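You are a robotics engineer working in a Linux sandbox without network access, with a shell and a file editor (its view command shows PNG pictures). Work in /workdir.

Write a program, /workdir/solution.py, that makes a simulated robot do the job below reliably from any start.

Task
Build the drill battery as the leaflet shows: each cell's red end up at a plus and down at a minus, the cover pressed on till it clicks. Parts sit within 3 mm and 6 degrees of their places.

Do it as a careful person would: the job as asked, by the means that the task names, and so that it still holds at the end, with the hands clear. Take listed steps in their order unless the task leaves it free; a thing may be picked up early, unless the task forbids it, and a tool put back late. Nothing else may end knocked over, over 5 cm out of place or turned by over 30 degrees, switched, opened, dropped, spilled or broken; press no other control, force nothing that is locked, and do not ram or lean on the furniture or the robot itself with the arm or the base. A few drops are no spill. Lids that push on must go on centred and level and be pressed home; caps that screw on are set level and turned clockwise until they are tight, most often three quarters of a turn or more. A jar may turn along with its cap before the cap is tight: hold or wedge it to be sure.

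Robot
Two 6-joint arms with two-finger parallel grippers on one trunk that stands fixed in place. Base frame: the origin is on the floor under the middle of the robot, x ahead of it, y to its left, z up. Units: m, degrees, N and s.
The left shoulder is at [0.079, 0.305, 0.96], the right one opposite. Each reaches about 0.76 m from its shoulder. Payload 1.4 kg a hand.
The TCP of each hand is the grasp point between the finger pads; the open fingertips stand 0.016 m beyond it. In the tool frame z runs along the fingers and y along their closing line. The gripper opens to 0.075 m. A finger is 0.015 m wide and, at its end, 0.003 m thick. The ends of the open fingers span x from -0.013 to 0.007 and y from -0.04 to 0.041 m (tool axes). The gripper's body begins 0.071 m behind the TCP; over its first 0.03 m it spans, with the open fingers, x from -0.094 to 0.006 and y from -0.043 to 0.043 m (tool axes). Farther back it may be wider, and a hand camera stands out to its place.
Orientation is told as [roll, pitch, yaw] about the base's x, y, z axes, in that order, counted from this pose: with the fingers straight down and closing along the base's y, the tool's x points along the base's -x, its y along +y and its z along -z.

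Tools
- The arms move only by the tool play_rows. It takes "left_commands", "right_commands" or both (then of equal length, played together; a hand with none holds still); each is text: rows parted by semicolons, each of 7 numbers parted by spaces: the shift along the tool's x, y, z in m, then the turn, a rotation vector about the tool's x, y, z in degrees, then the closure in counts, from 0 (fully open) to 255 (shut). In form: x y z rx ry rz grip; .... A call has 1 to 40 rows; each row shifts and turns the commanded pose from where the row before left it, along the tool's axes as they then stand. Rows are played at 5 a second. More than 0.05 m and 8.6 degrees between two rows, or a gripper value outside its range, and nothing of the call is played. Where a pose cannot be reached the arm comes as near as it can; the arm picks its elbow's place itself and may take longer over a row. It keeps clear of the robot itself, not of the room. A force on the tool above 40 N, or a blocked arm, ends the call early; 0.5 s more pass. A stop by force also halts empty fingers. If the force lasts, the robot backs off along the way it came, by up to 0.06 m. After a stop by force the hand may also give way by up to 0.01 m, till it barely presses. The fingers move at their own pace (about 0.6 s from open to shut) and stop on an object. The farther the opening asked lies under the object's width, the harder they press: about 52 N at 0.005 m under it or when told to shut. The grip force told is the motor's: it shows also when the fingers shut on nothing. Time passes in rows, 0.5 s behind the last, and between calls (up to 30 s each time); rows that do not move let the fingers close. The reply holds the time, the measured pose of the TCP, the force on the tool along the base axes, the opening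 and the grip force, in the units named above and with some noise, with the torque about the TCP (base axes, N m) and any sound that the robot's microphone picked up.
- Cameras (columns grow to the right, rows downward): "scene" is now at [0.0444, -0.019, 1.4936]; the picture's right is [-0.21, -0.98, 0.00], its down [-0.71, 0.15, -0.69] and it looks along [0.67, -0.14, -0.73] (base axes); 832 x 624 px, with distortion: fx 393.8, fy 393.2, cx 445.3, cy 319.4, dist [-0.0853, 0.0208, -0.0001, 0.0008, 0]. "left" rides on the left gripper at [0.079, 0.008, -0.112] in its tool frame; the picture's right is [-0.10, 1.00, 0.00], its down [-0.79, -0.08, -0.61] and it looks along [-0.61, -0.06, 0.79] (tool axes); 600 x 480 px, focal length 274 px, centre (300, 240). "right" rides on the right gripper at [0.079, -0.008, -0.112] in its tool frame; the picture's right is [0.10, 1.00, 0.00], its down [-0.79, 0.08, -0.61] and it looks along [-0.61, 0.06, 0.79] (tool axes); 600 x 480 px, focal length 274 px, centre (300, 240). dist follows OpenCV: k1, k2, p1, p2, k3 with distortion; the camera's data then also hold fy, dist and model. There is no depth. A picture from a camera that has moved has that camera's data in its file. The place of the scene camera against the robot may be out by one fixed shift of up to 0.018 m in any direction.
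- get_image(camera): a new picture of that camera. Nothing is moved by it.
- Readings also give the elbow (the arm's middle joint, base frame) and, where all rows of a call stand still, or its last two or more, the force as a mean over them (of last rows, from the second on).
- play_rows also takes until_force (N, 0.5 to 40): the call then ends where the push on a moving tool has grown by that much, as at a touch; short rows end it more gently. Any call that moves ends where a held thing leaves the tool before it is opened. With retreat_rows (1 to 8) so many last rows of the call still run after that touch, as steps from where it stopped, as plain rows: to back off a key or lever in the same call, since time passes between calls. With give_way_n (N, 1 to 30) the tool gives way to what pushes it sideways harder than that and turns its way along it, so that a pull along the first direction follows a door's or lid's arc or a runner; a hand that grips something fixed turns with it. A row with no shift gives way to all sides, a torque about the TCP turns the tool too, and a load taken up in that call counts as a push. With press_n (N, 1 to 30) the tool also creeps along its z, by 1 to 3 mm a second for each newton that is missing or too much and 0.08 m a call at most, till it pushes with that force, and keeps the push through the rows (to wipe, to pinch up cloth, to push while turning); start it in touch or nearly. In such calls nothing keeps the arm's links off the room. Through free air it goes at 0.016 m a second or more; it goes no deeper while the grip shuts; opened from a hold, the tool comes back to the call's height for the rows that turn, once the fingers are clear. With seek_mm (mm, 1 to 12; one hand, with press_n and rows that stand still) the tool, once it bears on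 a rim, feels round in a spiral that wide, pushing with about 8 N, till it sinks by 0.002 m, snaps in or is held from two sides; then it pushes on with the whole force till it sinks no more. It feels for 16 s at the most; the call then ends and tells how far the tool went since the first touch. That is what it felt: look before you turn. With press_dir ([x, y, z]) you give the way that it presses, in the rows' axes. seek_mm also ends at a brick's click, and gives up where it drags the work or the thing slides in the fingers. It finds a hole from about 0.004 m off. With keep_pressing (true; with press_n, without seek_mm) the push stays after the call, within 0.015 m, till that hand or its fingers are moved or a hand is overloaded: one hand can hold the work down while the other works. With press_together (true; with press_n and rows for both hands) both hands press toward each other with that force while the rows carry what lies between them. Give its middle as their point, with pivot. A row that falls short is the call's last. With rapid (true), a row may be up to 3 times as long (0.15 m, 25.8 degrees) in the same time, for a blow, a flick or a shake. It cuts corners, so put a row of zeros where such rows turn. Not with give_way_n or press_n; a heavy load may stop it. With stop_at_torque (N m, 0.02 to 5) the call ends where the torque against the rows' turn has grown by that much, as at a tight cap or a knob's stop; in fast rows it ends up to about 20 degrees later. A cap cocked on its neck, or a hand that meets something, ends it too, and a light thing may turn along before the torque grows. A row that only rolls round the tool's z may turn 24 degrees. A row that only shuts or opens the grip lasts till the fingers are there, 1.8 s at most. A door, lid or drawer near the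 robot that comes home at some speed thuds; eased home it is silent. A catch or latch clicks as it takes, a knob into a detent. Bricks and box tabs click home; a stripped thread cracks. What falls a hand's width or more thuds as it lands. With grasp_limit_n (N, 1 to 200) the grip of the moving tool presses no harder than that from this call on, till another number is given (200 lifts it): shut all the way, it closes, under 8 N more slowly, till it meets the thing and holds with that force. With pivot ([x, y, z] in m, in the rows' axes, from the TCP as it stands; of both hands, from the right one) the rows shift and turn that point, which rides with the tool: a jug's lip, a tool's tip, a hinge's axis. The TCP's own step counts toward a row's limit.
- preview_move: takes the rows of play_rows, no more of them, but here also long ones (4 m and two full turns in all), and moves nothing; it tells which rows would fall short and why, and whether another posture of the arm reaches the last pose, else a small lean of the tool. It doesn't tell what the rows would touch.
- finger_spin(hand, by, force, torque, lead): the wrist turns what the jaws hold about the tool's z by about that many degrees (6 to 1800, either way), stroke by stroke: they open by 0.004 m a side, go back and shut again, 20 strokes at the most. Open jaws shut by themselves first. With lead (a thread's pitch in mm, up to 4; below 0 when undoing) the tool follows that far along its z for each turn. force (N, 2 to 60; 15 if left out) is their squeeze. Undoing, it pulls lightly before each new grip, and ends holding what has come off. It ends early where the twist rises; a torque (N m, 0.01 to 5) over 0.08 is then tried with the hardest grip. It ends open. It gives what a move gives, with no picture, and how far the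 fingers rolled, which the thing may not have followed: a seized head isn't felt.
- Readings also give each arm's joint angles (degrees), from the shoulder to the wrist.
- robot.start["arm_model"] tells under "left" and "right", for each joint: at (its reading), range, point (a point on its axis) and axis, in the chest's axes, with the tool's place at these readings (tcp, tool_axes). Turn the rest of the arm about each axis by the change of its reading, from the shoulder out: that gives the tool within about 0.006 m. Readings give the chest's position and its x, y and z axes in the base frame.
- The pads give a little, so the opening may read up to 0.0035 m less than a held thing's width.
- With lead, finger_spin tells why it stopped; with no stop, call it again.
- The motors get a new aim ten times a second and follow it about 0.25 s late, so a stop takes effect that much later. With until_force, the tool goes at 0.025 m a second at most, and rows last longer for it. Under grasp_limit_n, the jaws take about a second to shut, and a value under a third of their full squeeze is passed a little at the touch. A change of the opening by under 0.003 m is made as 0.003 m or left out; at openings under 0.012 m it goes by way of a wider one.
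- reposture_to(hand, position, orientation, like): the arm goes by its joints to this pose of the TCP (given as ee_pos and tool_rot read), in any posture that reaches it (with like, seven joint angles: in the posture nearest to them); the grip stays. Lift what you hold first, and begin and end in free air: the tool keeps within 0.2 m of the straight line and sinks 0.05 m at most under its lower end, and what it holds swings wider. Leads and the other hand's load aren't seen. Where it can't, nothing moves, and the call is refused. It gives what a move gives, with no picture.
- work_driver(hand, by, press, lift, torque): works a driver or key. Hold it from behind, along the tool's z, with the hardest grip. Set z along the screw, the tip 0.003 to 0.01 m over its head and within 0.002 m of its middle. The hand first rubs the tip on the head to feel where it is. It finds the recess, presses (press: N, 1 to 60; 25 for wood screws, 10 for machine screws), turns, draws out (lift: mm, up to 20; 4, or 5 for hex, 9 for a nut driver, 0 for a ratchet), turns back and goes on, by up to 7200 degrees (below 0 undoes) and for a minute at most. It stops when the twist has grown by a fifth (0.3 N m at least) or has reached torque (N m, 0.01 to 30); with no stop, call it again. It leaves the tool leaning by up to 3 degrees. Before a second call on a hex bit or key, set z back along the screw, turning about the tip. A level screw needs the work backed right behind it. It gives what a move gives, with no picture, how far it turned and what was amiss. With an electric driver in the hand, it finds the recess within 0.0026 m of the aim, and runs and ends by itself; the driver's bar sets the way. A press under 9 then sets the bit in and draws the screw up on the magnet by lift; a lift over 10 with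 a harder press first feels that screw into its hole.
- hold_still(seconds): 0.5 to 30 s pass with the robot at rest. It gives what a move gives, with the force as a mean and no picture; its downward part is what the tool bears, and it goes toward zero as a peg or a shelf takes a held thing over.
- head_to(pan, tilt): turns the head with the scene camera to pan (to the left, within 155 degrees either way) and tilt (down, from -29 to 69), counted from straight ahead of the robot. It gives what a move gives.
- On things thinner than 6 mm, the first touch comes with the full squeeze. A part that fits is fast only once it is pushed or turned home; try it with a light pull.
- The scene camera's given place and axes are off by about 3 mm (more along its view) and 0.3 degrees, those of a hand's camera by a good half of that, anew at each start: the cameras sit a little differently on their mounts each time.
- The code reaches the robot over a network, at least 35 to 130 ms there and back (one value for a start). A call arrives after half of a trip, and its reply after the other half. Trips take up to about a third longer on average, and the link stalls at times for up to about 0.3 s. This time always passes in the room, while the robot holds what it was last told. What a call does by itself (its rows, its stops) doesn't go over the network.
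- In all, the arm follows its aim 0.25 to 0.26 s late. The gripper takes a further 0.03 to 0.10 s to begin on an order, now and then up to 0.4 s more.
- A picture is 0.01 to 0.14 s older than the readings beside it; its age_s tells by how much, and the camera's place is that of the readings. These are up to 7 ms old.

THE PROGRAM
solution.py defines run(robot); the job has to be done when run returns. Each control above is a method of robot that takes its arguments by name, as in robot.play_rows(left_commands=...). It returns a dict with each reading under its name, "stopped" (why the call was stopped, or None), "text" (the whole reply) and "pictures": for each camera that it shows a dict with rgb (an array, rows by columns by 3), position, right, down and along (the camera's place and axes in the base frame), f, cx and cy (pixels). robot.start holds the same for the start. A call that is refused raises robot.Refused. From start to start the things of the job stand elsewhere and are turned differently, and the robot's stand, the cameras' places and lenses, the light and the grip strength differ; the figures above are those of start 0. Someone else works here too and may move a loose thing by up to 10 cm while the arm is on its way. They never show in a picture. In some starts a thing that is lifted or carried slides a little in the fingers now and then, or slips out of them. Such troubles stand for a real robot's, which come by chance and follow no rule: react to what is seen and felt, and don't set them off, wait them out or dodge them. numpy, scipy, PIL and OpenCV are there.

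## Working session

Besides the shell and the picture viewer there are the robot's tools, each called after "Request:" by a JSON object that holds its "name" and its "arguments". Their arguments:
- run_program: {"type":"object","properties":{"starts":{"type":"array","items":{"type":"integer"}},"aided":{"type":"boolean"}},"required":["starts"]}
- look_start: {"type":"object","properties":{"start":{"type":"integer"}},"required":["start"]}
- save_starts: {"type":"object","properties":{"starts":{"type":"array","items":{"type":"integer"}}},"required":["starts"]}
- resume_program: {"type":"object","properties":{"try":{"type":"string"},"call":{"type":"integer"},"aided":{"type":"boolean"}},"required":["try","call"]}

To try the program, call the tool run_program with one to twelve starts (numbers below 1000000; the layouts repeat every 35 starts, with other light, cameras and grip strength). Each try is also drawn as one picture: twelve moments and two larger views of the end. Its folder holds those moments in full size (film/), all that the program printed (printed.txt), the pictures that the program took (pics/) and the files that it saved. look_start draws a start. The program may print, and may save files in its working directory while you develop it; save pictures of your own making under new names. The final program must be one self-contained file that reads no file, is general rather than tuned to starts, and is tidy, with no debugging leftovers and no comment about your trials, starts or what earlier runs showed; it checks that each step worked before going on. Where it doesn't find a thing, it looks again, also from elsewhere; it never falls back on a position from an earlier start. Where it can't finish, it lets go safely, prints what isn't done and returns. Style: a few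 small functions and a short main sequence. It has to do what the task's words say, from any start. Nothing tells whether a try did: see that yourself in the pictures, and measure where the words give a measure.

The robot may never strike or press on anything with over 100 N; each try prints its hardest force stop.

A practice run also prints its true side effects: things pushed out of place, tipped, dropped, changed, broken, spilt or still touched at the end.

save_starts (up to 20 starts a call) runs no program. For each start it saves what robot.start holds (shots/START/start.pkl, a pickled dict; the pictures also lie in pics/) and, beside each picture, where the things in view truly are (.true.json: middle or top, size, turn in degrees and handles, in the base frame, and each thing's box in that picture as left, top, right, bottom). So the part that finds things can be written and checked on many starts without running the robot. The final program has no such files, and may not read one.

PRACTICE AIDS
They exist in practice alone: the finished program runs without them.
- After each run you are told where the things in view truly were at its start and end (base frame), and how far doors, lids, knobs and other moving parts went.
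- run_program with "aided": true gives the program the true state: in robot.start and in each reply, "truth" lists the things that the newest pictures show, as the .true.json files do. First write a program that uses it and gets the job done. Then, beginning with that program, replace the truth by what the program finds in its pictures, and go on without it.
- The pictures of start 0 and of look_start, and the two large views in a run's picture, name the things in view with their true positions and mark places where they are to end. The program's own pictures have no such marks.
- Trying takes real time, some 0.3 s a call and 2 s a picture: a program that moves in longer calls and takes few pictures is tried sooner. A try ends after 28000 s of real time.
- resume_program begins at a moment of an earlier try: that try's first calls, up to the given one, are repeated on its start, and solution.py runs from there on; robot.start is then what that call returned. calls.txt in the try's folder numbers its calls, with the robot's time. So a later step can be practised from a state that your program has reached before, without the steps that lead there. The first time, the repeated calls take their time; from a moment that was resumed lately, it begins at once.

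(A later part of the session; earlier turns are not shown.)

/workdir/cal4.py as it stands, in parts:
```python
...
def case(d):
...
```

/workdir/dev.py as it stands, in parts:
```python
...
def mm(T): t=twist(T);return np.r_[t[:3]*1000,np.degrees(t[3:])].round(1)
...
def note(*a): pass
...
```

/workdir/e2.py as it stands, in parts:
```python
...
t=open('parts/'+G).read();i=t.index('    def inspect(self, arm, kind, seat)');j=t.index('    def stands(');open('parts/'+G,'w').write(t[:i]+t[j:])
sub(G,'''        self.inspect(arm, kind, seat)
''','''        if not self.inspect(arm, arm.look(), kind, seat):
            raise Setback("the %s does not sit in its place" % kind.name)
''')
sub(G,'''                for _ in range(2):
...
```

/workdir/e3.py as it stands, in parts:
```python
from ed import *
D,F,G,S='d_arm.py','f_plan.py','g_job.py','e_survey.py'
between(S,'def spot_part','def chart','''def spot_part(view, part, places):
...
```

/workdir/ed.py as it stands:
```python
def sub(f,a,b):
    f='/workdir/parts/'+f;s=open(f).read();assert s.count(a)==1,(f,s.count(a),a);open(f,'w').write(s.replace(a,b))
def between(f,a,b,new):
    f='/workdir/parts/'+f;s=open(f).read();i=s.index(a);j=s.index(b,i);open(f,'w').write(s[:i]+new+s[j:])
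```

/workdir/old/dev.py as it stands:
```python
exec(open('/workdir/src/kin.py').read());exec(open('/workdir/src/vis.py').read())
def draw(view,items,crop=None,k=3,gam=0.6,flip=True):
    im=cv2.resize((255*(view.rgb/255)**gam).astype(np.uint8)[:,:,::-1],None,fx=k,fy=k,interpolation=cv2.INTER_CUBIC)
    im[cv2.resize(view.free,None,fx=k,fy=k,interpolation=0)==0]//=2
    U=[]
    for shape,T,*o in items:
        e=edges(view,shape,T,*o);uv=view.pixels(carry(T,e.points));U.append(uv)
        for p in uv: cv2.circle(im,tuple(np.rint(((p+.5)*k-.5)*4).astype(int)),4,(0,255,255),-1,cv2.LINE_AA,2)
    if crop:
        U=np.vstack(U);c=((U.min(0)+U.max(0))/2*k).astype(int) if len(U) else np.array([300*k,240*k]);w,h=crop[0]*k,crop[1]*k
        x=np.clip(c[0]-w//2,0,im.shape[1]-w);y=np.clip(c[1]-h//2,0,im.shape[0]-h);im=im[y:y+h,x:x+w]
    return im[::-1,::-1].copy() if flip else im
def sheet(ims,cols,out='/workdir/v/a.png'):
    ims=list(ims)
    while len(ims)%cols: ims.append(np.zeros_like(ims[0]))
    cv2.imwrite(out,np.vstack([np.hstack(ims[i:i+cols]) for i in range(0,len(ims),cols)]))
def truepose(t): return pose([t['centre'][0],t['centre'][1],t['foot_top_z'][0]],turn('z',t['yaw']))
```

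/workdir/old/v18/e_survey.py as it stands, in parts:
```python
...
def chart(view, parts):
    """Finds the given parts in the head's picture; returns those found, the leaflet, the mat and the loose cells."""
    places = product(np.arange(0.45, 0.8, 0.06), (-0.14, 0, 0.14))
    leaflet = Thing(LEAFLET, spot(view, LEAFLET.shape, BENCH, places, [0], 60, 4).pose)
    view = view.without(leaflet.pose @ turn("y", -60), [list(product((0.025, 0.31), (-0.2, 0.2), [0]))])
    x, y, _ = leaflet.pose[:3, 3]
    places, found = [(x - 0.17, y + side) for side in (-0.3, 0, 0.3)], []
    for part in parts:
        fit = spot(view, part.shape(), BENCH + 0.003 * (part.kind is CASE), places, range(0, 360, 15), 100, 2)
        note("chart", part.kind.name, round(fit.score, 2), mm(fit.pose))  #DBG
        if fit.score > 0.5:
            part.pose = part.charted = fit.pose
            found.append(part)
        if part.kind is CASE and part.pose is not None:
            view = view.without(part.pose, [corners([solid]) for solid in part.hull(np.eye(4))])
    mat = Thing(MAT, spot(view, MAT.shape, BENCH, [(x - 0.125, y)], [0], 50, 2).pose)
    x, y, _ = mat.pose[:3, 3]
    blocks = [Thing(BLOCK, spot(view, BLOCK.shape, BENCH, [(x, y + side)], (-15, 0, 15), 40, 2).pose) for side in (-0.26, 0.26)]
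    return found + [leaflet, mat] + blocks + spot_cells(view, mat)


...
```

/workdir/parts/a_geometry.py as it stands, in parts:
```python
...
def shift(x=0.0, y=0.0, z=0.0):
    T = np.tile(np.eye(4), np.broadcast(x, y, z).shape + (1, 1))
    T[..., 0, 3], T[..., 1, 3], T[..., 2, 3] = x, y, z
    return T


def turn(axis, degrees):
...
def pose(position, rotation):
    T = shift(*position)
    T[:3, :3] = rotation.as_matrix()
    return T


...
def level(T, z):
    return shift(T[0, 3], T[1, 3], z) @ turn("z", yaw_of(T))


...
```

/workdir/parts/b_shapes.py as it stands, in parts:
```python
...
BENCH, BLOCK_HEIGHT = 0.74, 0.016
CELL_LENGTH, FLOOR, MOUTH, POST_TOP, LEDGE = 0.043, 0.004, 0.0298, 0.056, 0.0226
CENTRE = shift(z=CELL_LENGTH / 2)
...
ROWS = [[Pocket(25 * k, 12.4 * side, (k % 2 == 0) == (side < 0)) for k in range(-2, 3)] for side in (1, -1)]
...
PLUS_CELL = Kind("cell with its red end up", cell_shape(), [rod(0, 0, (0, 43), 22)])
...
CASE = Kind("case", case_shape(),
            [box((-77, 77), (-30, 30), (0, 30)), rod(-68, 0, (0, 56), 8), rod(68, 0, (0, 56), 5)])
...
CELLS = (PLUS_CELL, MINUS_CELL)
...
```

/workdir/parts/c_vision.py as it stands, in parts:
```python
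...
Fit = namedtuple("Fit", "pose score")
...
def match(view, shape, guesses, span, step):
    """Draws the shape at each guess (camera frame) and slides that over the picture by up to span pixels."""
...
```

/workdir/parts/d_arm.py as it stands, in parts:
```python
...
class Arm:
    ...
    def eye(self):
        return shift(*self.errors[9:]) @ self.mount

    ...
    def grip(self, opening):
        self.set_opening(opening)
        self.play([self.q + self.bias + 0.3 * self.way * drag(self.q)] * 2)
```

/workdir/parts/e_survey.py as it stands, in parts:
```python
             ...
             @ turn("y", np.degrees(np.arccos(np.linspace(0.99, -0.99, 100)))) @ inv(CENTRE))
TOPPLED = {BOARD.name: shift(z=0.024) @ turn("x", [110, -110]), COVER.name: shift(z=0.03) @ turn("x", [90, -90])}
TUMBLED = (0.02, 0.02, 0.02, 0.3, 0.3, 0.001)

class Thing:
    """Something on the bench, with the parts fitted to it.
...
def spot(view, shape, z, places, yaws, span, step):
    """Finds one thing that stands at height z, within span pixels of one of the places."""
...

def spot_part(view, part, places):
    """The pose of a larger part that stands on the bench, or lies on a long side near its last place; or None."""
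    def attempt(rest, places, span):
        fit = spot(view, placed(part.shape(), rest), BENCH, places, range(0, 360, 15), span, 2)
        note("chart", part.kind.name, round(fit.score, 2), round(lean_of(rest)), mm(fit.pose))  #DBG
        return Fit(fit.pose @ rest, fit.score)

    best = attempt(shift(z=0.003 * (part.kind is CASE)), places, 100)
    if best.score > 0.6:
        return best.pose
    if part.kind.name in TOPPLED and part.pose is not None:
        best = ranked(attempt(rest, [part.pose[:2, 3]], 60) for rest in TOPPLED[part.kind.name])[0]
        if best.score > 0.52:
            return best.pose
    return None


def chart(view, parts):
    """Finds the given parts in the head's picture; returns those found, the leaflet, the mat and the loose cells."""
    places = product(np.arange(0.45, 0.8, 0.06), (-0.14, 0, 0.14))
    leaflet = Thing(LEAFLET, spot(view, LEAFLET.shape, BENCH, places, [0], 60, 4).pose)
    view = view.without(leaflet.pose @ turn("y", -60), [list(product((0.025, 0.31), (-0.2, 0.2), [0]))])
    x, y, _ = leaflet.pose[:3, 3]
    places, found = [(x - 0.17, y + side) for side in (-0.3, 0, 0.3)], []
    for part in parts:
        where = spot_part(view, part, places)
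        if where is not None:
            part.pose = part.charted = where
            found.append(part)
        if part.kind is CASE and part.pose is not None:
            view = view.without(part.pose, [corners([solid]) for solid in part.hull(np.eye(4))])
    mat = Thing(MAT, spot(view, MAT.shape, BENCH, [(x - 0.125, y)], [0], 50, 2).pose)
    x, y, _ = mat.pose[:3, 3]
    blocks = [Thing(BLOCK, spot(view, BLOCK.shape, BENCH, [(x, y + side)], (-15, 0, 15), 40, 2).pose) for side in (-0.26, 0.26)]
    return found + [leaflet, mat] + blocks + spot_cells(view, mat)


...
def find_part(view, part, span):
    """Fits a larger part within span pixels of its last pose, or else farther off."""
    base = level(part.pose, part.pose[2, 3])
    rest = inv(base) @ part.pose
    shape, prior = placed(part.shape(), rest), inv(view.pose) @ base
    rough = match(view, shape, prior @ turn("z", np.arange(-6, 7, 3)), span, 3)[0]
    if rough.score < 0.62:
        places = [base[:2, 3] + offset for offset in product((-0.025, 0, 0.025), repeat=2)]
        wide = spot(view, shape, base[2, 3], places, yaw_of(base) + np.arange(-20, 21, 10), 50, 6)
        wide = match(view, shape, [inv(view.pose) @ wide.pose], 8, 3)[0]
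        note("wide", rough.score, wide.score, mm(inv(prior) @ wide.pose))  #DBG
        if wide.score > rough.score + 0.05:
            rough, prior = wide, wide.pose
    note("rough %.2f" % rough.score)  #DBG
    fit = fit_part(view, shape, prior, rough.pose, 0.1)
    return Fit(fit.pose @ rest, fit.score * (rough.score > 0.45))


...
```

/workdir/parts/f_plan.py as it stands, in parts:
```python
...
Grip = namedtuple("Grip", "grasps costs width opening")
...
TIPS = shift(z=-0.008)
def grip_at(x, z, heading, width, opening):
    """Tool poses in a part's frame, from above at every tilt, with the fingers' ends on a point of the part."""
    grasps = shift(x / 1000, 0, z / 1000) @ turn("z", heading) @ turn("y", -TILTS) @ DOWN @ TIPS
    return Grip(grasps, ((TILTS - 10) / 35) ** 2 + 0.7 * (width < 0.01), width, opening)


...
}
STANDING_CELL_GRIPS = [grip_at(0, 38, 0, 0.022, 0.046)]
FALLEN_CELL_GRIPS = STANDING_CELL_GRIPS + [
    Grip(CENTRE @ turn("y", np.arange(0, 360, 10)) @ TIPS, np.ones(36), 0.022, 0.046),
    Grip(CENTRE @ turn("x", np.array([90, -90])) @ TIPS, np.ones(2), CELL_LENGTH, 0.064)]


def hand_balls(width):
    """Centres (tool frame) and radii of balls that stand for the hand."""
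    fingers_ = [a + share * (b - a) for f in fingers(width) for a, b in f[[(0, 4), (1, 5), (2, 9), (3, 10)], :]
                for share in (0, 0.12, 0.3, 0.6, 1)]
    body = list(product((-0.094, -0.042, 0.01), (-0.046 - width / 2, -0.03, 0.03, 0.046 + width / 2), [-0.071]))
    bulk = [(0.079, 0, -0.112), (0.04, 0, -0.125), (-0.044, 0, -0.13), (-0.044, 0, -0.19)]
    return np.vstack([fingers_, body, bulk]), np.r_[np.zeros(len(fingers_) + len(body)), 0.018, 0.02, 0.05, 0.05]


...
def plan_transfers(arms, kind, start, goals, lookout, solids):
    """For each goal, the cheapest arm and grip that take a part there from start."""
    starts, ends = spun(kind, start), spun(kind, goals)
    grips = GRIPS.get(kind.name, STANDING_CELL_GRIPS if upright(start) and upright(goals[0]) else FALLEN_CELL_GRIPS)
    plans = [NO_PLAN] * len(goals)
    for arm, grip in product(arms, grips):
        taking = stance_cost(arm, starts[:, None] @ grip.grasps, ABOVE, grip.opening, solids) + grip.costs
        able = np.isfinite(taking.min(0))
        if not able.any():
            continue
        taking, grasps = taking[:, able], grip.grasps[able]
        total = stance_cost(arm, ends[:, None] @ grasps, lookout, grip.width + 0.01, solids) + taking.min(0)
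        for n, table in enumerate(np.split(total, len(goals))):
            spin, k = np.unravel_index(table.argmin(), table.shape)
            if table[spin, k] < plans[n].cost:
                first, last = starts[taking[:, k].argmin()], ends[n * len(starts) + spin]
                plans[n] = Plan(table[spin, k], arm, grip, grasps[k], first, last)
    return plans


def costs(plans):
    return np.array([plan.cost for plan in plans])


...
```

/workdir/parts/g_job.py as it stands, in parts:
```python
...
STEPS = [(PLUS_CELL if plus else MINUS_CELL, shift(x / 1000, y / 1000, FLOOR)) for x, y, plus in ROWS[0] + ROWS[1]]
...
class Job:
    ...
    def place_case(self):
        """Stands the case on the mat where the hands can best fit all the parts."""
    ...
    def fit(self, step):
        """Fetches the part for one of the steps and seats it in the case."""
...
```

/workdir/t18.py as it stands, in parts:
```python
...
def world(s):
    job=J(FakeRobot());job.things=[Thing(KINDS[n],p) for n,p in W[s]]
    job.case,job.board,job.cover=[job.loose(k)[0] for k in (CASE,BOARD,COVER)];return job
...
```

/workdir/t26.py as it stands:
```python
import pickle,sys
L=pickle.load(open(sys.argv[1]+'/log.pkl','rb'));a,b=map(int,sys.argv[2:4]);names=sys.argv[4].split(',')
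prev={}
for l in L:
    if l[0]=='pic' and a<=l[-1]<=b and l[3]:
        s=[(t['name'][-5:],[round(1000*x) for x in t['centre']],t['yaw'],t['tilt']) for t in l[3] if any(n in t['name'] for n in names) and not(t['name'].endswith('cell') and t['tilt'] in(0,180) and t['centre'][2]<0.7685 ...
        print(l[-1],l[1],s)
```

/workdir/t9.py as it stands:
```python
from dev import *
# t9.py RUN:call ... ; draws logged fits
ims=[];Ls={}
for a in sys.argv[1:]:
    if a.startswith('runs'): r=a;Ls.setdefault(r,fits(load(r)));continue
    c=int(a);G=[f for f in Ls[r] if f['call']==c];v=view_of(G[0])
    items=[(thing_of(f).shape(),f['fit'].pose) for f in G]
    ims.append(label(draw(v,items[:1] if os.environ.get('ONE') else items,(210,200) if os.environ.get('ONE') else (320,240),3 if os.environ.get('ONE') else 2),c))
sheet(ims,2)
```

```bash
cd /workdir && d=runs/023_start18; awk -F'[][ ]' '$2>=150 && $2<=200' $d/notes.txt | cut -c1-200; python t26.py $d 150 200 cell,case; python t9.py $d 156 158 186 190
```

```text
[151 359] chart case 0.57 0 [371.5  37.8 740.    0.    0.  104.4]
[151 359] chart link board 0.87 0 [261.2 265.8 740.    0.    0.   92.1]
[151 359] chart cover 0.78 0 [ 276.7 -100.1  740.     0.     0.   111.8]
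[151 359] survey 3 [(' board', [261.0, 266.0]), ('cover', [277.0, -100.0]), ('eaflet', [532.0, -40.0]), ('mat', [412.0, -25.0]), (' block', [447.0, -308.0]), (' block', [375.0, 217.0]), ('end up', [49
[153 368] chart case 0.58 0 [372.5  36.7 740.    0.    0.  104.4]
[153 368] chart link board 0.86 0 [260.9 265.1 740.    0.    0.   92.4]
[153 368] chart cover 0.79 0 [ 277.  -100.   740.     0.     0.   111.8]
[153 368] survey 3 [(' board', [261.0, 265.0]), ('cover', [277.0, -100.0]), ('eaflet', [536.0, -39.0]), ('mat', [413.0, -25.0]), (' block', [447.0, -309.0]), (' block', [376.0, 216.0]), ('end up', [49
[154 377] travel right arch 0 gap 0.060 [49. 41. 72. 55. 89.  3.]
[156 384] rough 0.66
[156 384] sight case 0.40 [ 0.2  0.2 -0.1  0.6 -0.3  0.2]
[156 384] wide 0.5662934456441889 0.5662934456441889 [-0. -0. -0. -0.  0.  0.]
[156 384] rough 0.57
[156 384] sight case 0.37 [-0. -0.  0. -0.  0. -0.]
[156 384] inspect end up [0.08 0.06 0.1  0.54]
[156 384] free 0.51 against 0.02, lean 119
[156 384] sight end up 0.51 [  -0.2   -7.4   40.2   65.3 -103.7  -35. ]
[156 384] admit cell with its red end up [ 388.2   33.4  798.7   65.3 -103.7  -35. ] 0.021681263035302007
[156 384] free 0.43 against 0.19, lean 170
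[156 384] sight end up 0.19 [ 0.9  4.   3.5 -0.   0.   0. ]
[156 384] free 0.43 against 0.08, lean 170
[156 384] sight end up 0.08 [2.  0.2 0.4 0.  0.  0. ]
[156 384] travel right arch 0 gap 0.058 [47. 42. 70. 56. 89.  2.]
[158 402] free 0.53 against 0.53, lean 118
[158 402] sight end up 0.53 [-2.5 -2.5  0.6 -0.6  0.2  0. ]
[158 402] travel right arch 0 gap 0.059 [47. 42. 69. 56. 89.  2.]
[160 413] free 0.47 against 0.45, lean 118
[160 413] sight end up 0.45 [-4.5 -3.2  1.7 -0.5  0.6 -0. ]
[160 413] travel right arch 0 gap 0.061 [47. 43. 68. 57. 89.  2.]
[162 423] free 0.52 against 0.47, lean 118
[162 423] sight end up 0.47 [ 5.7  3.3 -2.3 -0.4 -0.7  0. ]
[162 423] travel right arch 0 gap 0.060 [47. 42. 69. 56. 89.  1.]
[164 433] free 0.53 against 0.52, lean 117
[164 433] sight end up 0.52 [ 1.5  0.8 -0.7 -0.   0.1  0. ]
[164 433] travel right arch 0 gap 0.057 [47. 42. 69. 56. 89.  1.]
[166 443] sight end up 0.56 [-0.6  1.4  0.5 -0.2  2.1  0. ]
[166 443] travel right arch 0 gap 0.059 [47. 42. 69. 56. 89.  2.]
[168 451] free 0.54 against 0.52, lean 119
[168 451] sight end up 0.52 [-0.  -0.8 -0.1  0.9 -1.7  0. ]
[168 451] travel right arch 0 gap 0.059 [47. 42. 69. 56. 89.  1.]
[170 462] free 0.46 against 0.46, lean 114
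[170 462] sight end up 0.46 [-4.  -3.4  1.3 -0.5 -0.2 -0. ]
[170 462] travel right arch 0 gap 0.060 [47. 43. 68. 57. 89.  1.]
[172 472] free 0.55 against 0.47, lean 113
[172 472] sight end up 0.47 [-3.9 -1.1  2.1  0.1  0.8 -0. ]
[172 472] SETBACK the cell with its red end up cannot be fetched
[174 476] travel right arch 0 gap 0.062 [-50.  -5. 103.  72.  90.   0.]
[177 484] chart case 0.57 0 [371.4  38.4 740.    0.    0.  104.4]
[177 484] chart link board 0.86 0 [260.8 263.5 740.    0.    0.   92.5]
[177 484] chart cover 0.78 0 [ 277.8 -101.8  740.     0.     0.   111.9]
[177 484] survey 3 [(' board', [261.0, 263.0]), ('cover', [278.0, -102.0]), ('eaflet', [539.0, -41.0]), ('mat', [412.0, -27.0]), (' block', [448.0, -309.0]), (' block', [377.0, 216.0]), ('end up', [49
[179 494] chart case 0.56 0 [373.3  37.3 740.    0.    0.  104.3]
[179 494] chart link board 0.88 0 [261.  263.6 740.    0.    0.   92.4]
[179 494] chart cover 0.78 0 [ 277.1 -100.8  740.     0.     0.   109.2]
[179 494] survey 3 [(' board', [261.0, 264.0]), ('cover', [277.0, -101.0]), ('eaflet', [534.0, -40.0]), ('mat', [412.0, -26.0]), (' block', [449.0, -309.0]), (' block', [377.0, 216.0]), ('d down', [41
[181 505] chart case 0.56 0 [372.4  37.9 740.    0.    0.  104.3]
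[181 505] chart link board 0.86 0 [260.1 264.2 740.    0.    0.   92.2]
[181 505] chart cover 0.78 0 [277.3 -99.9 740.    0.    0.  111.7]
[181 505] survey 3 [(' board', [260.0, 264.0]), ('cover', [277.0, -100.0]), ('eaflet', [537.0, -40.0]), ('mat', [413.0, -25.0]), (' block', [448.0, -308.0]), (' block', [376.0, 217.0]), ('end up', [48
[183 514] chart case 0.59 0 [371.8  36.8 740.    0.    0.  104.4]
[183 514] chart link board 0.85 0 [262.2 263.4 740.    0.    0.   92.3]
[183 514] chart cover 0.78 0 [276.6 -99.9 740.    0.    0.  111.8]
[183 514] survey 3 [(' board', [262.0, 263.0]), ('cover', [277.0, -100.0]), ('eaflet', [535.0, -39.0]), ('mat', [412.0, -27.0]), (' block', [446.0, -309.0]), (' block', [377.0, 217.0]), ('end up', [48
[184 523] travel left arch 0 gap 0.068 [37. 36. 80. 63. 94. 35.]
[186 530] rough 0.64
[186 530] sight case 0.53 [ 0.   1.6 -0.7  0.5  0.2 -0.4]
[186 530] wide 0.5533209580418207 0.5533209580418207 [ 0.  0. -0.  0.  0. -0.]
[186 530] rough 0.55
[186 530] sight case 0.49 [ 0. -0.  0. -0. -0.  0.]
[186 530] inspect end up [-0.03 -0.13 -0.15  0.55]
[186 530] free 0.42 against 0.17, lean 179
[186 530] sight end up 0.17 [  4.9   8.1 -10.4   0.    0.    0. ]
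[186 530] free 0.64 against 0.06, lean 152
[186 530] sight end up 0.64 [   3.3  -13.3   42.6 -119.4   98.7   19.7]
[186 530] admit cell with its red end up [ 368.1  113.4  801.1 -119.4   98.7   19.7] 0.022570193059056692
[186 530] sight end up 0.79 [-21.4 -24.2 -11.9   0.    0.   -0. ]
[186 530] admit cell with its red end up [366.6  11.2 746.6   0.    0.    0. ] 0.0002800156254413251
[186 530] == take cell with its red end up left cost 4.7 0.022 tilt 140 [368.1 113.4 801.1 -91.7 128.9  28.2] [441.7 -57.3 754.2  66.7  70.9 -66.7]
[186 530] travel left arch 0 gap 0.038 [ 16.  29. 101.  58.  78.  86.]
[188 550] free 0.52 against 0.53, lean 155
[188 550] sight end up 0.53 [-2.1  0.6  0.6  1.1  3.   0. ]
[190 553] free 0.51 against 0.51, lean 160
[190 553] sight end up 0.51 [ 0.4 -1.1 10.  -1.6 -2.  -0. ]
[191 557] reach [ 0.5  1.1  0.9 -0.3 -0.1  0.2]
[191 557] grasp [ 0.5  1.1  0.9 -0.3 -0.1  0.2]
[192 558] width 0.0211
[194 560] held end up 0.45 [ 0.5  0.8 -3.2  0.1 -0.  -0. ]
[194 560] travel left arch 3 gap 0.023 [ 36.  45.  89.  12.  54. -40.]
[196 570] swung 0.38 against 0.29
[196 570] held end up 0.38 [ 0.3 -0.4  1.8 -0.   6.2  0. ]
[199 575] set down [ 1.6  0.6  1.4  0.1 -0.3  0.1]
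151 scene [(' case', [366, 45, 771], 105.0, 0), (' cell', [365, 133, 776], 69.0, 152), (' cell', [362, 41, 783], 128.0, 114)]
153 scene [(' case', [366, 45, 771], 105.0, 0), (' cell', [365, 133, 776], 69.0, 152), (' cell', [362, 41, 783], 128.0, 114)]
156 right [(' case', [366, 45, 771], 105.0, 0), (' cell', [365, 133, 776], 69.0, 152), (' cell', [362, 41, 783], 128.0, 114), ('block', [371, 221, 748], -98.0, 0)]
158 right [(' case', [366, 45, 771], 105.0, 0), (' cell', [365, 133, 776], 69.0, 152), (' cell', [362, 41, 783], 128.0, 114), ('block', [371, 221, 748], -98.0, 0)]
160 right [(' case', [366, 45, 771], 105.0, 0), (' cell', [365, 133, 776], 69.0, 152), (' cell', [362, 41, 783], 128.0, 114), ('block', [371, 221, 748], -98.0, 0)]
162 right [(' case', [366, 45, 771], 105.0, 0), (' cell', [365, 133, 776], 69.0, 152), (' cell', [362, 41, 783], 128.0, 114), ('block', [371, 221, 748], -98.0, 0)]
164 right [(' case', [366, 45, 771], 105.0, 0), (' cell', [365, 133, 776], 69.0, 152), (' cell', [362, 41, 783], 128.0, 114), ('block', [371, 221, 748], -98.0, 0)]
166 right [(' case', [366, 45, 771], 105.0, 0), (' cell', [365, 133, 776], 69.0, 152), (' cell', [362, 41, 783], 128.0, 114), ('block', [371, 221, 748], -98.0, 0)]
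168 right [(' case', [366, 45, 771], 105.0, 0), (' cell', [365, 133, 776], 69.0, 152), (' cell', [362, 41, 783], 128.0, 114), ('block', [371, 221, 748], -98.0, 0)]
170 right [(' case', [366, 45, 771], 105.0, 0), (' cell', [365, 133, 776], 69.0, 152), (' cell', [362, 41, 783], 128.0, 114), ('block', [371, 221, 748], -98.0, 0)]
172 right [(' case', [366, 45, 771], 105.0, 0), (' cell', [365, 133, 776], 69.0, 152), (' cell', [362, 41, 783], 128.0, 114), ('block', [371, 221, 748], -98.0, 0)]
177 scene [(' case', [366, 45, 771], 105.0, 0), (' cell', [365, 133, 776], 69.0, 152), (' cell', [362, 41, 783], 128.0, 114)]
179 scene [(' case', [366, 45, 771], 105.0, 0), (' cell', [365, 133, 776], 69.0, 152), (' cell', [362, 41, 783], 128.0, 114)]
181 scene [(' case', [366, 45, 771], 105.0, 0), (' cell', [365, 133, 776], 69.0, 152), (' cell', [362, 41, 783], 128.0, 114)]
183 scene [(' case', [366, 45, 771], 105.0, 0), (' cell', [365, 133, 776], 69.0, 152), (' cell', [362, 41, 783], 128.0, 114)]
186 left [(' case', [366, 45, 771], 105.0, 0), (' cell', [365, 133, 776], 69.0, 152), (' cell', [362, 41, 783], 128.0, 114), ('block', [371, 221, 748], -98.0, 0)]
188 left [(' case', [366, 45, 771], 105.0, 0), (' cell', [365, 133, 776], 69.0, 152), (' cell', [362, 41, 783], 128.0, 114), ('block', [371, 221, 748], -98.0, 0)]
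190 left [(' case', [366, 45, 771], 105.0, 0), (' cell', [365, 133, 776], 69.0, 152), (' cell', [362, 41, 783], 128.0, 114), ('block', [371, 221, 748], -98.0, 0)]
194 left [(' case', [366, 45, 771], 105.0, 0), (' cell', [367, 132, 837], 69.0, 153), (' cell', [362, 41, 783], 128.0, 114), ('block', [371, 221, 748], -98.0, 0)]
196 left [(' case', [366, 45, 771], 105.0, 0), (' cell', [436, -72, 814], -164.0, 90), (' cell', [362, 41, 783], 128.0, 114), ('block', [442, -299, 748], -90.0, 0)]
```

View /workdir/v/a.png

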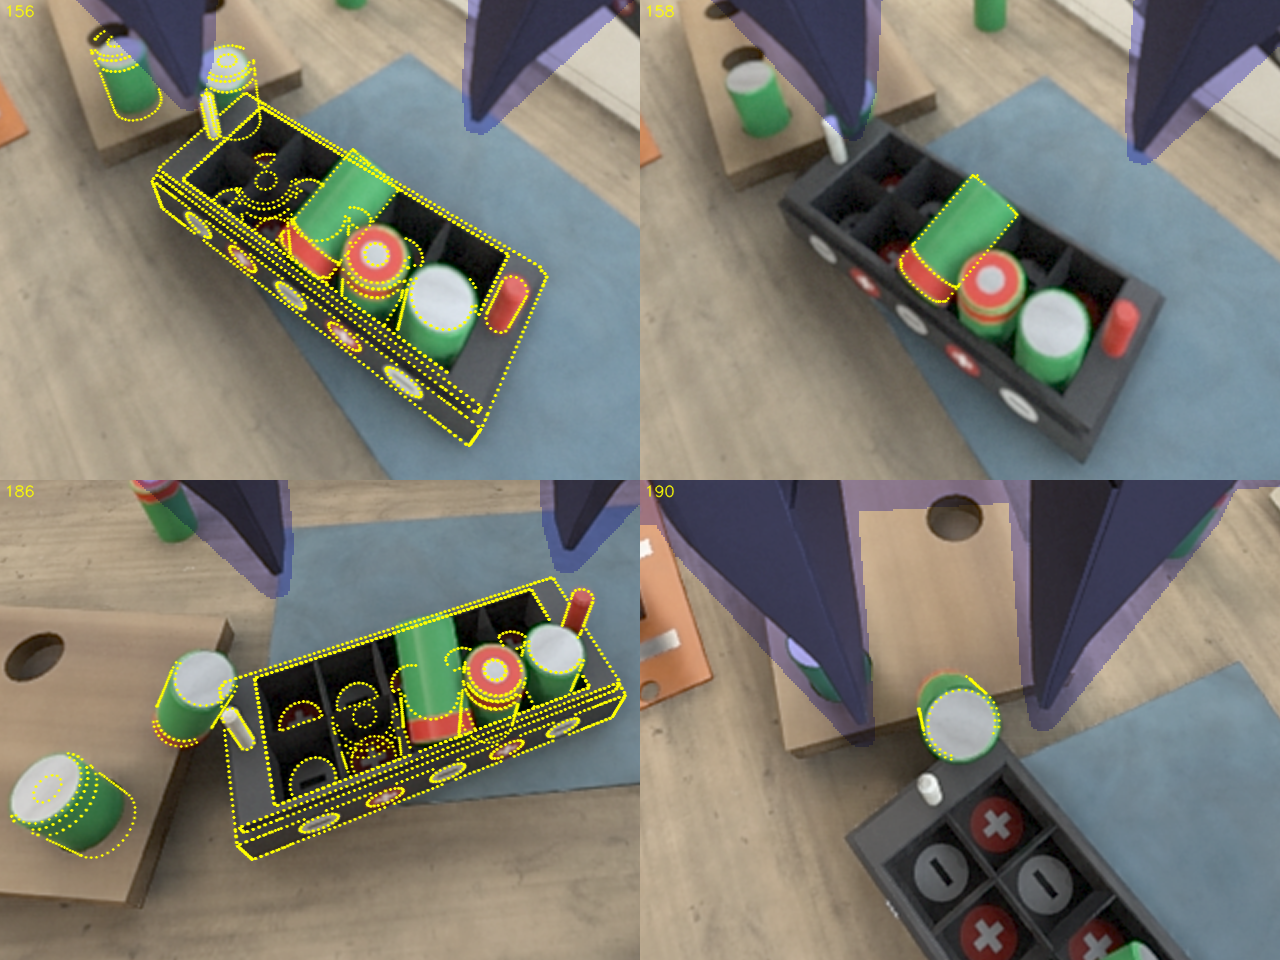

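```bash
cd /workdir && mkdir -p old/v19 && cp parts/* old/v19/ && cat t38.py; cat ed.py; for d in runs/023_start19 runs/023_start1; do grep -nE "DROP|SETBACK|admit|BLOCKED" $d/notes.txt | cut -c1-150 | head -20; done
```

```text
from t18 import *
rng=np.random.default_rng(int(sys.argv[1]));ok=n=0
for s in list(W)[int(sys.argv[1])::2]:
    job=world(s);job.place_case();print()
    base=list(job.things);cells=job.loose(*CELLS)
    for trial in range(4):
        keepn=rng.integers(0,8);order=rng.permutation(10);c0=cells[order[0]]
        others=[copy(cells[k]) for k in order[1:1+keepn]]
        while True:
            p=c0.pose[:2,3]+rng.normal(0,0.03,2)
            if all(norm(o.pose[:2,3]-p)>0.035 for o in others) and all(distance(np.r_[p,0.755],so)>0.022 for t in base if t.kind not in CELLS for so in t.hull(t.pose)): break
        h=rng.uniform(0,360);z=BENCH+0.016*(rng.random()<0.5)
        c=Thing(PLUS_CELL,shift(*p,z)@turn('z',h)@LYING)
        if trial==3: c=Thing(PLUS_CELL,shift(*p,z)@FLIP)
        job.things=[t for t in base if t.kind not in CELLS]+[c];hidden=others
        job.solids=lambda *lo,job=job,hidden=hidden:Job.solids(job,*lo)+[so for o in hidden for so in o.hull(o.pose)]
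        job.case.parts=STEPS[:5];t=time.time()
        print(s,(p*1000).round(),'h %.0f z %.3f'%(h,z),'flip'*(trial==3),end=': ')
        try: job.fit(5);ok+=1
        except Setback as e: print('FAIL',e,end='')
        for a in job.arms: a.load=None
        n+=1;print(' %.0fs'%(time.time()-t))
print(ok,n)
def sub(f,a,b):
    f='/workdir/parts/'+f;s=open(f).read();assert s.count(a)==1,(f,s.count(a),a);open(f,'w').write(s.replace(a,b))
def between(f,a,b,new):
    f='/workdir/parts/'+f;s=open(f).read();i=s.index(a);j=s.index(b,i);open(f,'w').write(s[:i]+new+s[j:])
52:[46 102] DROP cell with its red end down 2 1 4 [ 438.9 -154.9  794.2   -0.    -1.    58.8] 0.0
53:[46 102] SETBACK the right arm dropped it
157:[138 240] DROP cell with its red end up 1 9 17 [ 546.1 -171.9  868.     0.1   -2.1   20.6] 0.0
158:[138 240] SETBACK the right arm dropped it
206:[184 317] DROP cell with its red end down 1 8 10 [ 523.  -106.6  815.4   -0.1   -0.    -0.3] 0.0
207:[184 317] SETBACK the right arm dropped it
233:[198 372] admit cell with its red end down [ 526.2 -102.6  791.9  129.2  -22.1   46.1] 0.03507085606828469
250:[214 433] SETBACK the cell with its red end down cannot be fetched
276:[228 491] admit cell with its red end down [ 523.6 -102.6  794.3  -74.5  137.8  -84.4] 0.03390283102958365
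293:[244 536] SETBACK the cell with its red end down cannot be fetched
319:[258 592] admit cell with its red end down [363.9 -97.3 748.7  62.  -75.5 -68.1] 0.019617674510548466
322:[258 592] admit cell with its red end down [ 526.3 -100.1  789.1  -77.3  137.4  -82.6] 0.03420089066282696
342:[274 629] edge 0.043 BLOCKED [ 8.4  6.5 46.5  1.2 -2.5 -0.1] [0.0, 0.6, 5.8]
353:[300 660] SETBACK the cell with its red end down cannot be lined up
382:[321 729] admit cell with its red end down [364.  -96.8 748.   66.2 -73.5 -72.2] 0.019896675515624025
385:[321 729] admit cell with its red end down [518.  -99.6 773.4  57.3  19.8  -7.4] 0.026180067235185137
387:[321 729] admit cell with its red end down [454.4 -59.6 746.4   0.    0.    0. ] 0.006250038545973069
408:[337 773] edge 0.043 BLOCKED [ 9.6 -0.1 46.8  0.7 -2.6 -0.3] [3.5, 2.3, 8.5]
419:[363 806] SETBACK the cell with its red end down cannot be lined up
447:[385 874] edge 0.043 BLOCKED [ 3.9 -7.  46.8 -2.2  0.  -2.2] [3.5, 2.0, 9.0]
76:[67 145] DROP cell with its red end up 1 8 21 [ 493.3 -188.4  832.5   -0.6    0.7   30.3] 0.0
77:[67 145] SETBACK the right arm dropped it
208:[181 349] DROP cell with its red end up 2 2 4 [463.6 -53.1 796.8   0.3  -1.1  -1. ] 0.0
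209:[181 349] SETBACK the right arm dropped it
235:[195 411] admit cell with its red end up [472.9 131.5 788.9  89.1 156.4   0. ] 0.005626940345845956
238:[195 411] admit cell with its red end up [437.2 -43.4 793.1 178.2 -25.4  -0. ] 0.004149727468349147
244:[197 423] admit cell with its red end up [467.2 192.1 792.2  89.7 156.    0. ] 0.012799429299133072
265:[217 466] edge 0.043 BLOCKED [ 7.5 -9.4 42.3 -2.2 -2.4  0. ] [1.2, -1.8, 4.6]
268:[218 485] SETBACK the cell with its red end up does not go in
297:[238 557] admit cell with its red end up [ 470.1  129.7  794.1  149.4 -100.3   -0. ] 0.010684474615509247
299:[238 557] admit cell with its red end up [560.   45.5 745.5   0.    0.   -0. ] 0.0036725234346192278
302:[238 557] admit cell with its red end up [461.2 -64.  769.9 -52.6  10.3  -5.8] 0.02952786937379454
323:[256 630] SETBACK the cell with its red end up cannot be fetched
342:[273 668] SETBACK the case is not where it was
372:[293 740] admit cell with its red end up [560.6  49.  745.7   0.    0.   -0. ] 0.0041087866761875605
375:[293 740] admit cell with its red end up [461.6 -64.4 769.  -52.6  10.2  -5.9] 0.029591088902252878
395:[313 812] DROP cell with its red end up 1 7 19 [521.3 -60.9 795.  -28.9  -6.8 -44. ] 0.0
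396:[313 812] SETBACK the left arm dropped it
553:[453 1039] DROP link board 1 8 30 [428.3 195.5 827.3   0.5   0.5  69.2] 0.0
554:[453 1039] SETBACK the left arm dropped it
```

```bash
cd /workdir && d=runs/023_start19; python t26.py $d 198 200 cell,case;python t26.py $d 321 323 cell,case; python t9.py $d 200 258 321 325; cat t18.py
```

```text
198 right [(' case', [486, -144, 771], 30.0, 0), (' cell', [532, -124, 783], 10.0, 56), (' cell', [342, -99, 751], -95.0, 90), ('block', [506, -352, 748], -89.0, 0), ('block', [505, 130, 748], -90.0, 0)]
200 right [(' case', [486, -144, 771], 30.0, 0), (' cell', [532, -124, 783], 10.0, 56), (' cell', [342, -99, 751], -95.0, 90), ('block', [506, -352, 748], -89.0, 0), ('block', [505, 130, 748], -90.0, 0)]
321 right [(' case', [485, -146, 771], 30.0, 0), (' cell', [522, -120, 784], 24.0, 120), (' cell', [342, -99, 751], -95.0, 90), (' cell', [500, -122, 769], -84.0, 2), ('block', [506, -352, 748], -89.0, 0), ('block', [504, 130, 748], -90.0, 0)]
323 right [(' case', [485, -146, 771], 30.0, 0), (' cell', [522, -120, 784], 24.0, 120), (' cell', [342, -99, 751], -95.0, 90), (' cell', [500, -122, 769], -84.0, 2), ('block', [504, 130, 748], -90.0, 0), ('block', [506, -352, 748], -89.0, 0)]
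from dev import *
W=pickle.load(open('v/worlds.pkl','rb'))
f=lambda p:'%s%.1f/%d/%d'%(p.arm.side[0],p.cost,-tilt_of(p),p.arm.joints(p.goal@p.grasp)[2]) if p.arm else '--'
Arm.look=lambda s:None
class J(Job):
    def approach(s,*a): return True
    def take(s,thing,plan):
        print(f(plan),'w%.0f'%(plan.grip.width*1000) if plan.grip.width>.04 else '',end=' ');s.things.remove(thing);s.t=thing;plan.arm.held=inv(plan.grasp);plan.arm.width=plan.grip.width;plan.arm.load=thing
    def set_down(s,arm,goal):
        s.t.pose=goal;s.things.append(s.t);arm.load=None;print('->',mm(goal)[[0,1]].round(),'' if upright(goal) else 'lying',end=' ')
    def survey(s): pass
    def look_over(s,*a): raise Setback('unreachable')
    def search(s,*a): pass
    def lower(s,*a): pass
    press_home=lower
    def release(s,arm): arm.load=None
    def inspect(s,arm,view,kind,seat): s.case.parts.append((kind,seat));return True
def world(s):
    job=J(FakeRobot());job.things=[Thing(KINDS[n],p) for n,p in W[s]]
    job.case,job.board,job.cover=[job.loose(k)[0] for k in (CASE,BOARD,COVER)];return job
if __name__=='__main__':
  for s in W:
    if len(sys.argv)>1 and str(s) not in sys.argv: continue
    job=world(s);t0=time.time()
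    print(s,end=': ');job.place_case();print('(%.0fs) |'%(time.time()-t0),end=' ')
    for k in range(12): job.fit(k)
    print('%.0fs'%(time.time()-t0))
```

View /workdir/v/a.png

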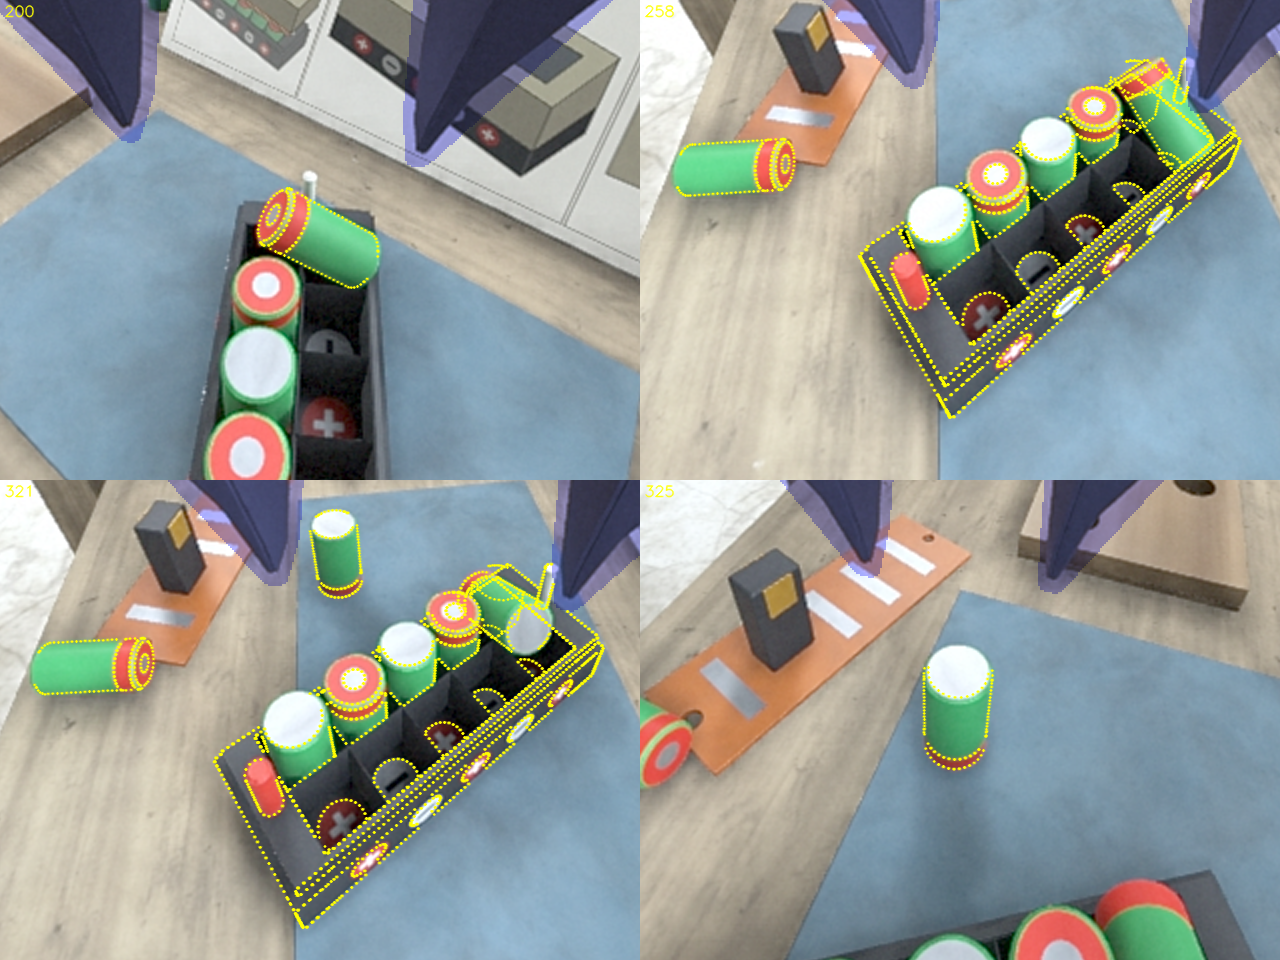

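```bash
cd /workdir && cat > e1.py <<'E'
from ed import *
# toppled parts out
between('e_survey.py','TOPPLED = {','TUMBLED =','')
between('e_survey.py','def spot_part(','def chart(','')
sub('e_survey.py','''        where = spot_part(view, part, places)
        if where is not None:
            part.pose = part.charted = where
''','''        fit = spot(view, part.shape(), BENCH + 0.003 * (part.kind is CASE), places, range(0, 360, 15), 100, 2)
        note("chart", part.kind.name, round(fit.score, 2), mm(fit.pose))  #DBG
        if fit.score > 0.6:
            part.pose = part.charted = fit.pose
''')
between('e_survey.py','    base = level(part.pose, part.pose[2, 3])','    rough = match(view, shape, prior @','''    base = level(part.pose, part.pose[2, 3])
    shape, prior = part.shape(), inv(view.pose) @ base
''')
sub('e_survey.py','return Fit(fit.pose @ rest, fit.score * (rough.score > 0.45))','return Fit(fit.pose, fit.score * (rough.score > 0.45))')
# tight grips
between('f_plan.py','STANDING_CELL_GRIPS = [','def hand_balls','''STANDING_CELL_GRIPS = [grip_at(0, 38, 0, 0.022, 0.046)]
FALLEN_CELL_GRIPS = STANDING_CELL_GRIPS + [
    Grip(CENTRE @ turn("y", np.arange(0, 360, 10)) @ TIPS, np.ones(36), 0.022, 0.046),
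    Grip(CENTRE @ turn("x", np.array([90, -90])) @ TIPS, np.ones(2), CELL_LENGTH, 0.064)]
CRAMPED_CELL_GRIPS = [Grip(shift(z=z) @ turn("y", np.arange(0, 360, 15)) @ shift(z=-0.011), np.full(24, 6), 0.022, 0.031)
                      for z in (0.006, 0.014, 0.029, 0.037)]


''')
sub('f_plan.py','''    for arm, grip in product(arms, grips):
        taking =''','''    for grip, arm in product(grips + CRAMPED_CELL_GRIPS * (kind in CELLS), arms):
        if grip.costs.min() > costs(plans).min():
            continue
        taking =''')
E
python e1.py; cat > t54.py <<'E'
from t18 import *
rng=np.random.default_rng(int(sys.argv[1]));res=Counter()
def stray(kind,n):
    # case frame pose of a stray cell with n cells fitted
    free=[p for p in (ROWS[0]+ROWS[1])[n:]];isfree=lambda x,y:any(abs(p.x-x)<1 and abs(p.y-y)<1 for p in free)
    for _ in range(100):
        p=free[rng.integers(len(free))];h=rng.choice([0,90,180,270]);dx,dy=np.cos(np.radians(h)),np.sin(np.radians(h))
        nx,ny=p.x+25*dx,p.y+24.8*dy;inside=abs(nx)<60 and abs(ny)<20
        if kind!='in' and inside and not isfree(nx,ny): continue
        if kind=='lean': T=shift(p.x/1e3+.011*dx,p.y/1e3+.011*dy,0.040)@turn('z',h)@turn('y',56)
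        if kind=='lie':
            if not inside: continue
            T=shift(p.x/1e3+.012*dx,p.y/1e3+.012*dy,0.040)@turn('z',h)@turn('y',rng.choice([66,90]))
        if kind=='in': T=shift(p.x/1e3,p.y/1e3,FLOOR)@CENTRE
        if kind=='beside': T=shift(rng.uniform(-.06,.06),rng.choice([-1,1])*0.042,0.011)@turn('y',90)
        return T@(turn('x',180) if rng.random()<.5 else np.eye(4))@inv(CENTRE)
for s in list(W)[int(sys.argv[1])::4]:
    job=world(s);job.place_case();print()
    base=list(job.things)
    for kind in ('lean','lean','lie','in','beside'):
        n=int(rng.integers(1,10 if kind!='lie' else 9));T=stray(kind,n)
        c=Thing(PLUS_CELL,job.case.pose@T)
        job.things=[t for t in base if t.kind not in CELLS]+[c];job.case.parts=STEPS[:n];t=time.time()
        print(s,kind,n,mm(T@CENTRE)[:3],end=': ')
        try: job.fit(n);res[kind,1]+=1
        except Setback as e: print('FAIL',e,end='');res[kind,0]+=1
        for a in job.arms: a.load=None
        print(' %.0fs'%(time.time()-t))
print(sorted(res.items()))
E
(timeout 550 python t54.py 0 > v/o0.txt 2>&1 & timeout 550 python t54.py 1 > v/o1.txt 2>&1; wait); cat v/o0.txt v/o1.txt | cut -c1-170
```

```text
0 lean 8 [ 39.  -12.4  40. ]: FAIL unreachable 4s
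0 lean 3 [36.  12.4 40. ]: l3.0/40/53  -> [597. -31.]  r1.0/35/78   4s
0 lie 6 [ 38.  -12.4  40. ]: FAIL unreachable 3s
0 in 6 [ 25.  -12.4  25.5]: FAIL unreachable 3s
0 beside 9 [42.9 42.  11. ]: FAIL unreachable 4s

4 lean 1 [ 36.  -12.4  40. ]: r2.6/50/138  -> [ 467. -200.]  r0.4/15/88   4s
4 lean 1 [-39.  -12.4  40. ]: r8.9/-90/59  -> [508. -21.] lying r4.0/50/138  -> [ 467. -200.]  r0.4/15/88   8s
4 lie 3 [-38.  -12.4  40. ]: r9.7/60/128  -> [462. -11.]  r0.4/15/77   4s
4 in 2 [-25.  -12.4  25.5]: r10.3/-120/53  -> [478.   8.] lying r4.6/90/66 w43 -> [ 550. -176.] lying r4.3/55/143  -> [ 467. -200.]  r0.4/15/83   12s
4 beside 7 [22.3 42.  11. ]: r5.2/90/66 w43 -> [ 550. -176.] lying r4.3/55/118  -> [ 550. -171.]  r1.3/20/91   12s
r0.8/10/76  -> [463. -59.]  
8 lean 8 [ 39.  -12.4  40. ]: r4.2/55/128  -> [ 528. -202.]  r1.2/20/92   6s
8 lean 4 [-11.  -12.4  40. ]: r9.1/-105/83  -> [ 453. -246.] lying r4.6/-40/85  -> [ 500. -174.]  r0.9/15/72   9s
8 lie 4 [-37.  -12.4  40. ]: FAIL unreachable 4s
8 in 5 [-25.  -12.4  25.5]: l10.6/135/57  -> [532. -18.] lying r6.0/-50/116  -> [ 444. -200.]  r1.1/25/92   8s
8 beside 6 [-19.5  42.   11. ]: r5.1/90/87 w43 -> [ 453. -246.] lying r4.6/-40/85  -> [ 500. -174.]  r1.2/20/86   10s
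l1.6/30/60  -> [473.  93.]  
13 lean 4 [-39.  -12.4  40. ]: FAIL unreachable 3s
13 lean 1 [-25.   23.4  40. ]: l0.7/15/81  -> [513. 201.]  l0.5/15/75   4s
13 lie 7 [ 12.  -12.4  40. ]: FAIL unreachable 4s
13 in 8 [ 50.  -12.4  25.5]: l3.0/10/74   0s
13 beside 8 [-32.3  42.   11. ]: FAIL unreachable 4s
l0.9/10/104  -> [394.  37.]  
18 lean 6 [ -0.  -23.4  40. ]: r0.7/15/113  -> [ 385. -131.]  r1.3/15/85   10s
18 lean 2 [-36.  -12.4  40. ]: r5.4/55/134  -> [384. -50.]  l0.4/15/95   5s
18 lie 8 [ 37.  -12.4  40. ]: r9.7/-105/104  -> [346. -86.] lying r4.1/55/136  -> [ 469. -130.]  r1.3/15/71   17s
18 in 4 [ 50.  -12.4  25.5]: l2.4/10/73   0s
18 beside 9 [-0.3 42.  11. ]: r5.1/90/98 w43 -> [346. -86.] lying r4.1/55/126  -> [468. -49.]  r1.4/20/72   17s
[(('beside', 0), 2), (('beside', 1), 3), (('in', 0), 1), (('in', 1), 4), (('lean', 0), 2), (('lean', 1), 8), (('lie', 0), 3), (('lie', 1), 2)]
r1.2/15/78  -> [467.   2.]  
1 lean 5 [ -0.  -23.4  40. ]: r7.9/-90/71  -> [ 468. -156.] lying r4.2/-40/83  -> [ 450. -166.]  r1.2/15/73   9s
1 lean 9 [ 50.  -23.4  40. ]: r8.4/-105/96  -> [ 439. -147.] lying r4.4/55/73  -> [563.  49.]  l1.7/25/82   11s
1 lie 8 [ 38.  -12.4  40. ]: FAIL unreachable 5s
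1 in 1 [ 25.  -12.4  25.5]: r9.7/-120/93  -> [ 439. -147.] lying r4.4/55/135  -> [ 478. -139.]  r0.4/15/71   7s
1 beside 5 [ -5.6 -42.   11. ]: r6.4/90/83 w43 -> [534. -64.] lying r3.8/50/134  -> [ 478. -166.]  r1.2/15/73   10s

5 lean 4 [-25.  -23.4  40. ]: r0.7/0/111  -> [ 356. -217.]  r0.8/5/82   7s
5 lean 2 [-0.   1.4 40. ]: r1.1/5/109  -> [ 356. -136.]  l0.4/20/76   5s
5 lie 4 [-13.  -12.4  40. ]: l6.1/90/54 w43 -> [ 367. -128.] lying r3.6/50/136  -> [ 468. -163.]  r0.8/10/84   10s
5 in 1 [  0.  -12.4  25.5]: r9.7/-120/97  -> [345. -91.] lying r3.6/50/115  -> [468.  -1.]  l0.4/20/85   8s
5 beside 5 [ 56.4 -42.   11. ]: l5.5/90/54 w43 -> [ 367. -128.] lying r3.6/50/115  -> [468.  -1.]  r1.1/25/105   11s
r0.9/15/78  -> [487.  -3.]  
9 lean 5 [-11.  -12.4  40. ]: r8.3/-45/80  -> [451. -82.]  l1.3/25/81   6s
9 lean 4 [ -0.  -23.4  40. ]: r0.7/15/87  -> [451. -82.]  l0.9/30/66   5s
9 lie 8 [ 38.  -12.4  40. ]: FAIL unreachable 5s
9 in 5 [  0.  -12.4  25.5]: l2.7/25/111  -> [446. 134.]  l1.2/15/65   3s
9 beside 2 [ 40.8 -42.   11. ]: r5.4/90/70 w43 -> [462. -63.] lying r4.4/-40/82  -> [451. -82.]  r0.5/25/66   7s
r0.8/10/111  -> [ 374. -127.]  
14 lean 7 [ 25.  -23.4  40. ]: r5.5/130/94  -> [ 472. -227.] lying r4.6/55/138  -> [ 471. -152.]  r1.2/20/123   12s
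14 lean 7 [ 25.  -23.4  40. ]: l1.1/25/94  -> [412. -18.]  r1.2/20/123   7s
14 lie 7 [ 12.  -12.4  40. ]: FAIL unreachable 5s
14 in 8 [ 50.  -12.4  25.5]: r2.5/15/106  -> [ 444. -233.]  r1.2/20/124   5s
14 beside 5 [ 17.5 -42.   11. ]: FAIL unreachable 4s
r0.9/15/106  -> [ 487. -141.]  
19 lean 7 [ 36.  -12.4  40. ]: r10.5/90/84  -> [470. -67.] lying r4.0/50/127  -> [452. -56.]  r1.4/15/80   9s
19 lean 8 [ 50.  -23.4  40. ]: r1.1/30/108  -> [ 503. -219.]  r1.4/15/70   5s
19 lie 8 [ 38.  -12.4  40. ]: FAIL unreachable 4s
19 in 1 [-50.  -12.4  25.5]: r1.9/5/76   0s
19 beside 5 [-30.5  42.   11. ]: r4.6/90/65 w43 -> [463. -37.] lying r4.3/-40/75  -> [452. -56.]  r1.2/10/92   8s
[(('beside', 0), 1), (('beside', 1), 4), (('in', 1), 5), (('lean', 1), 10), (('lie', 0), 4), (('lie', 1), 1)]
```

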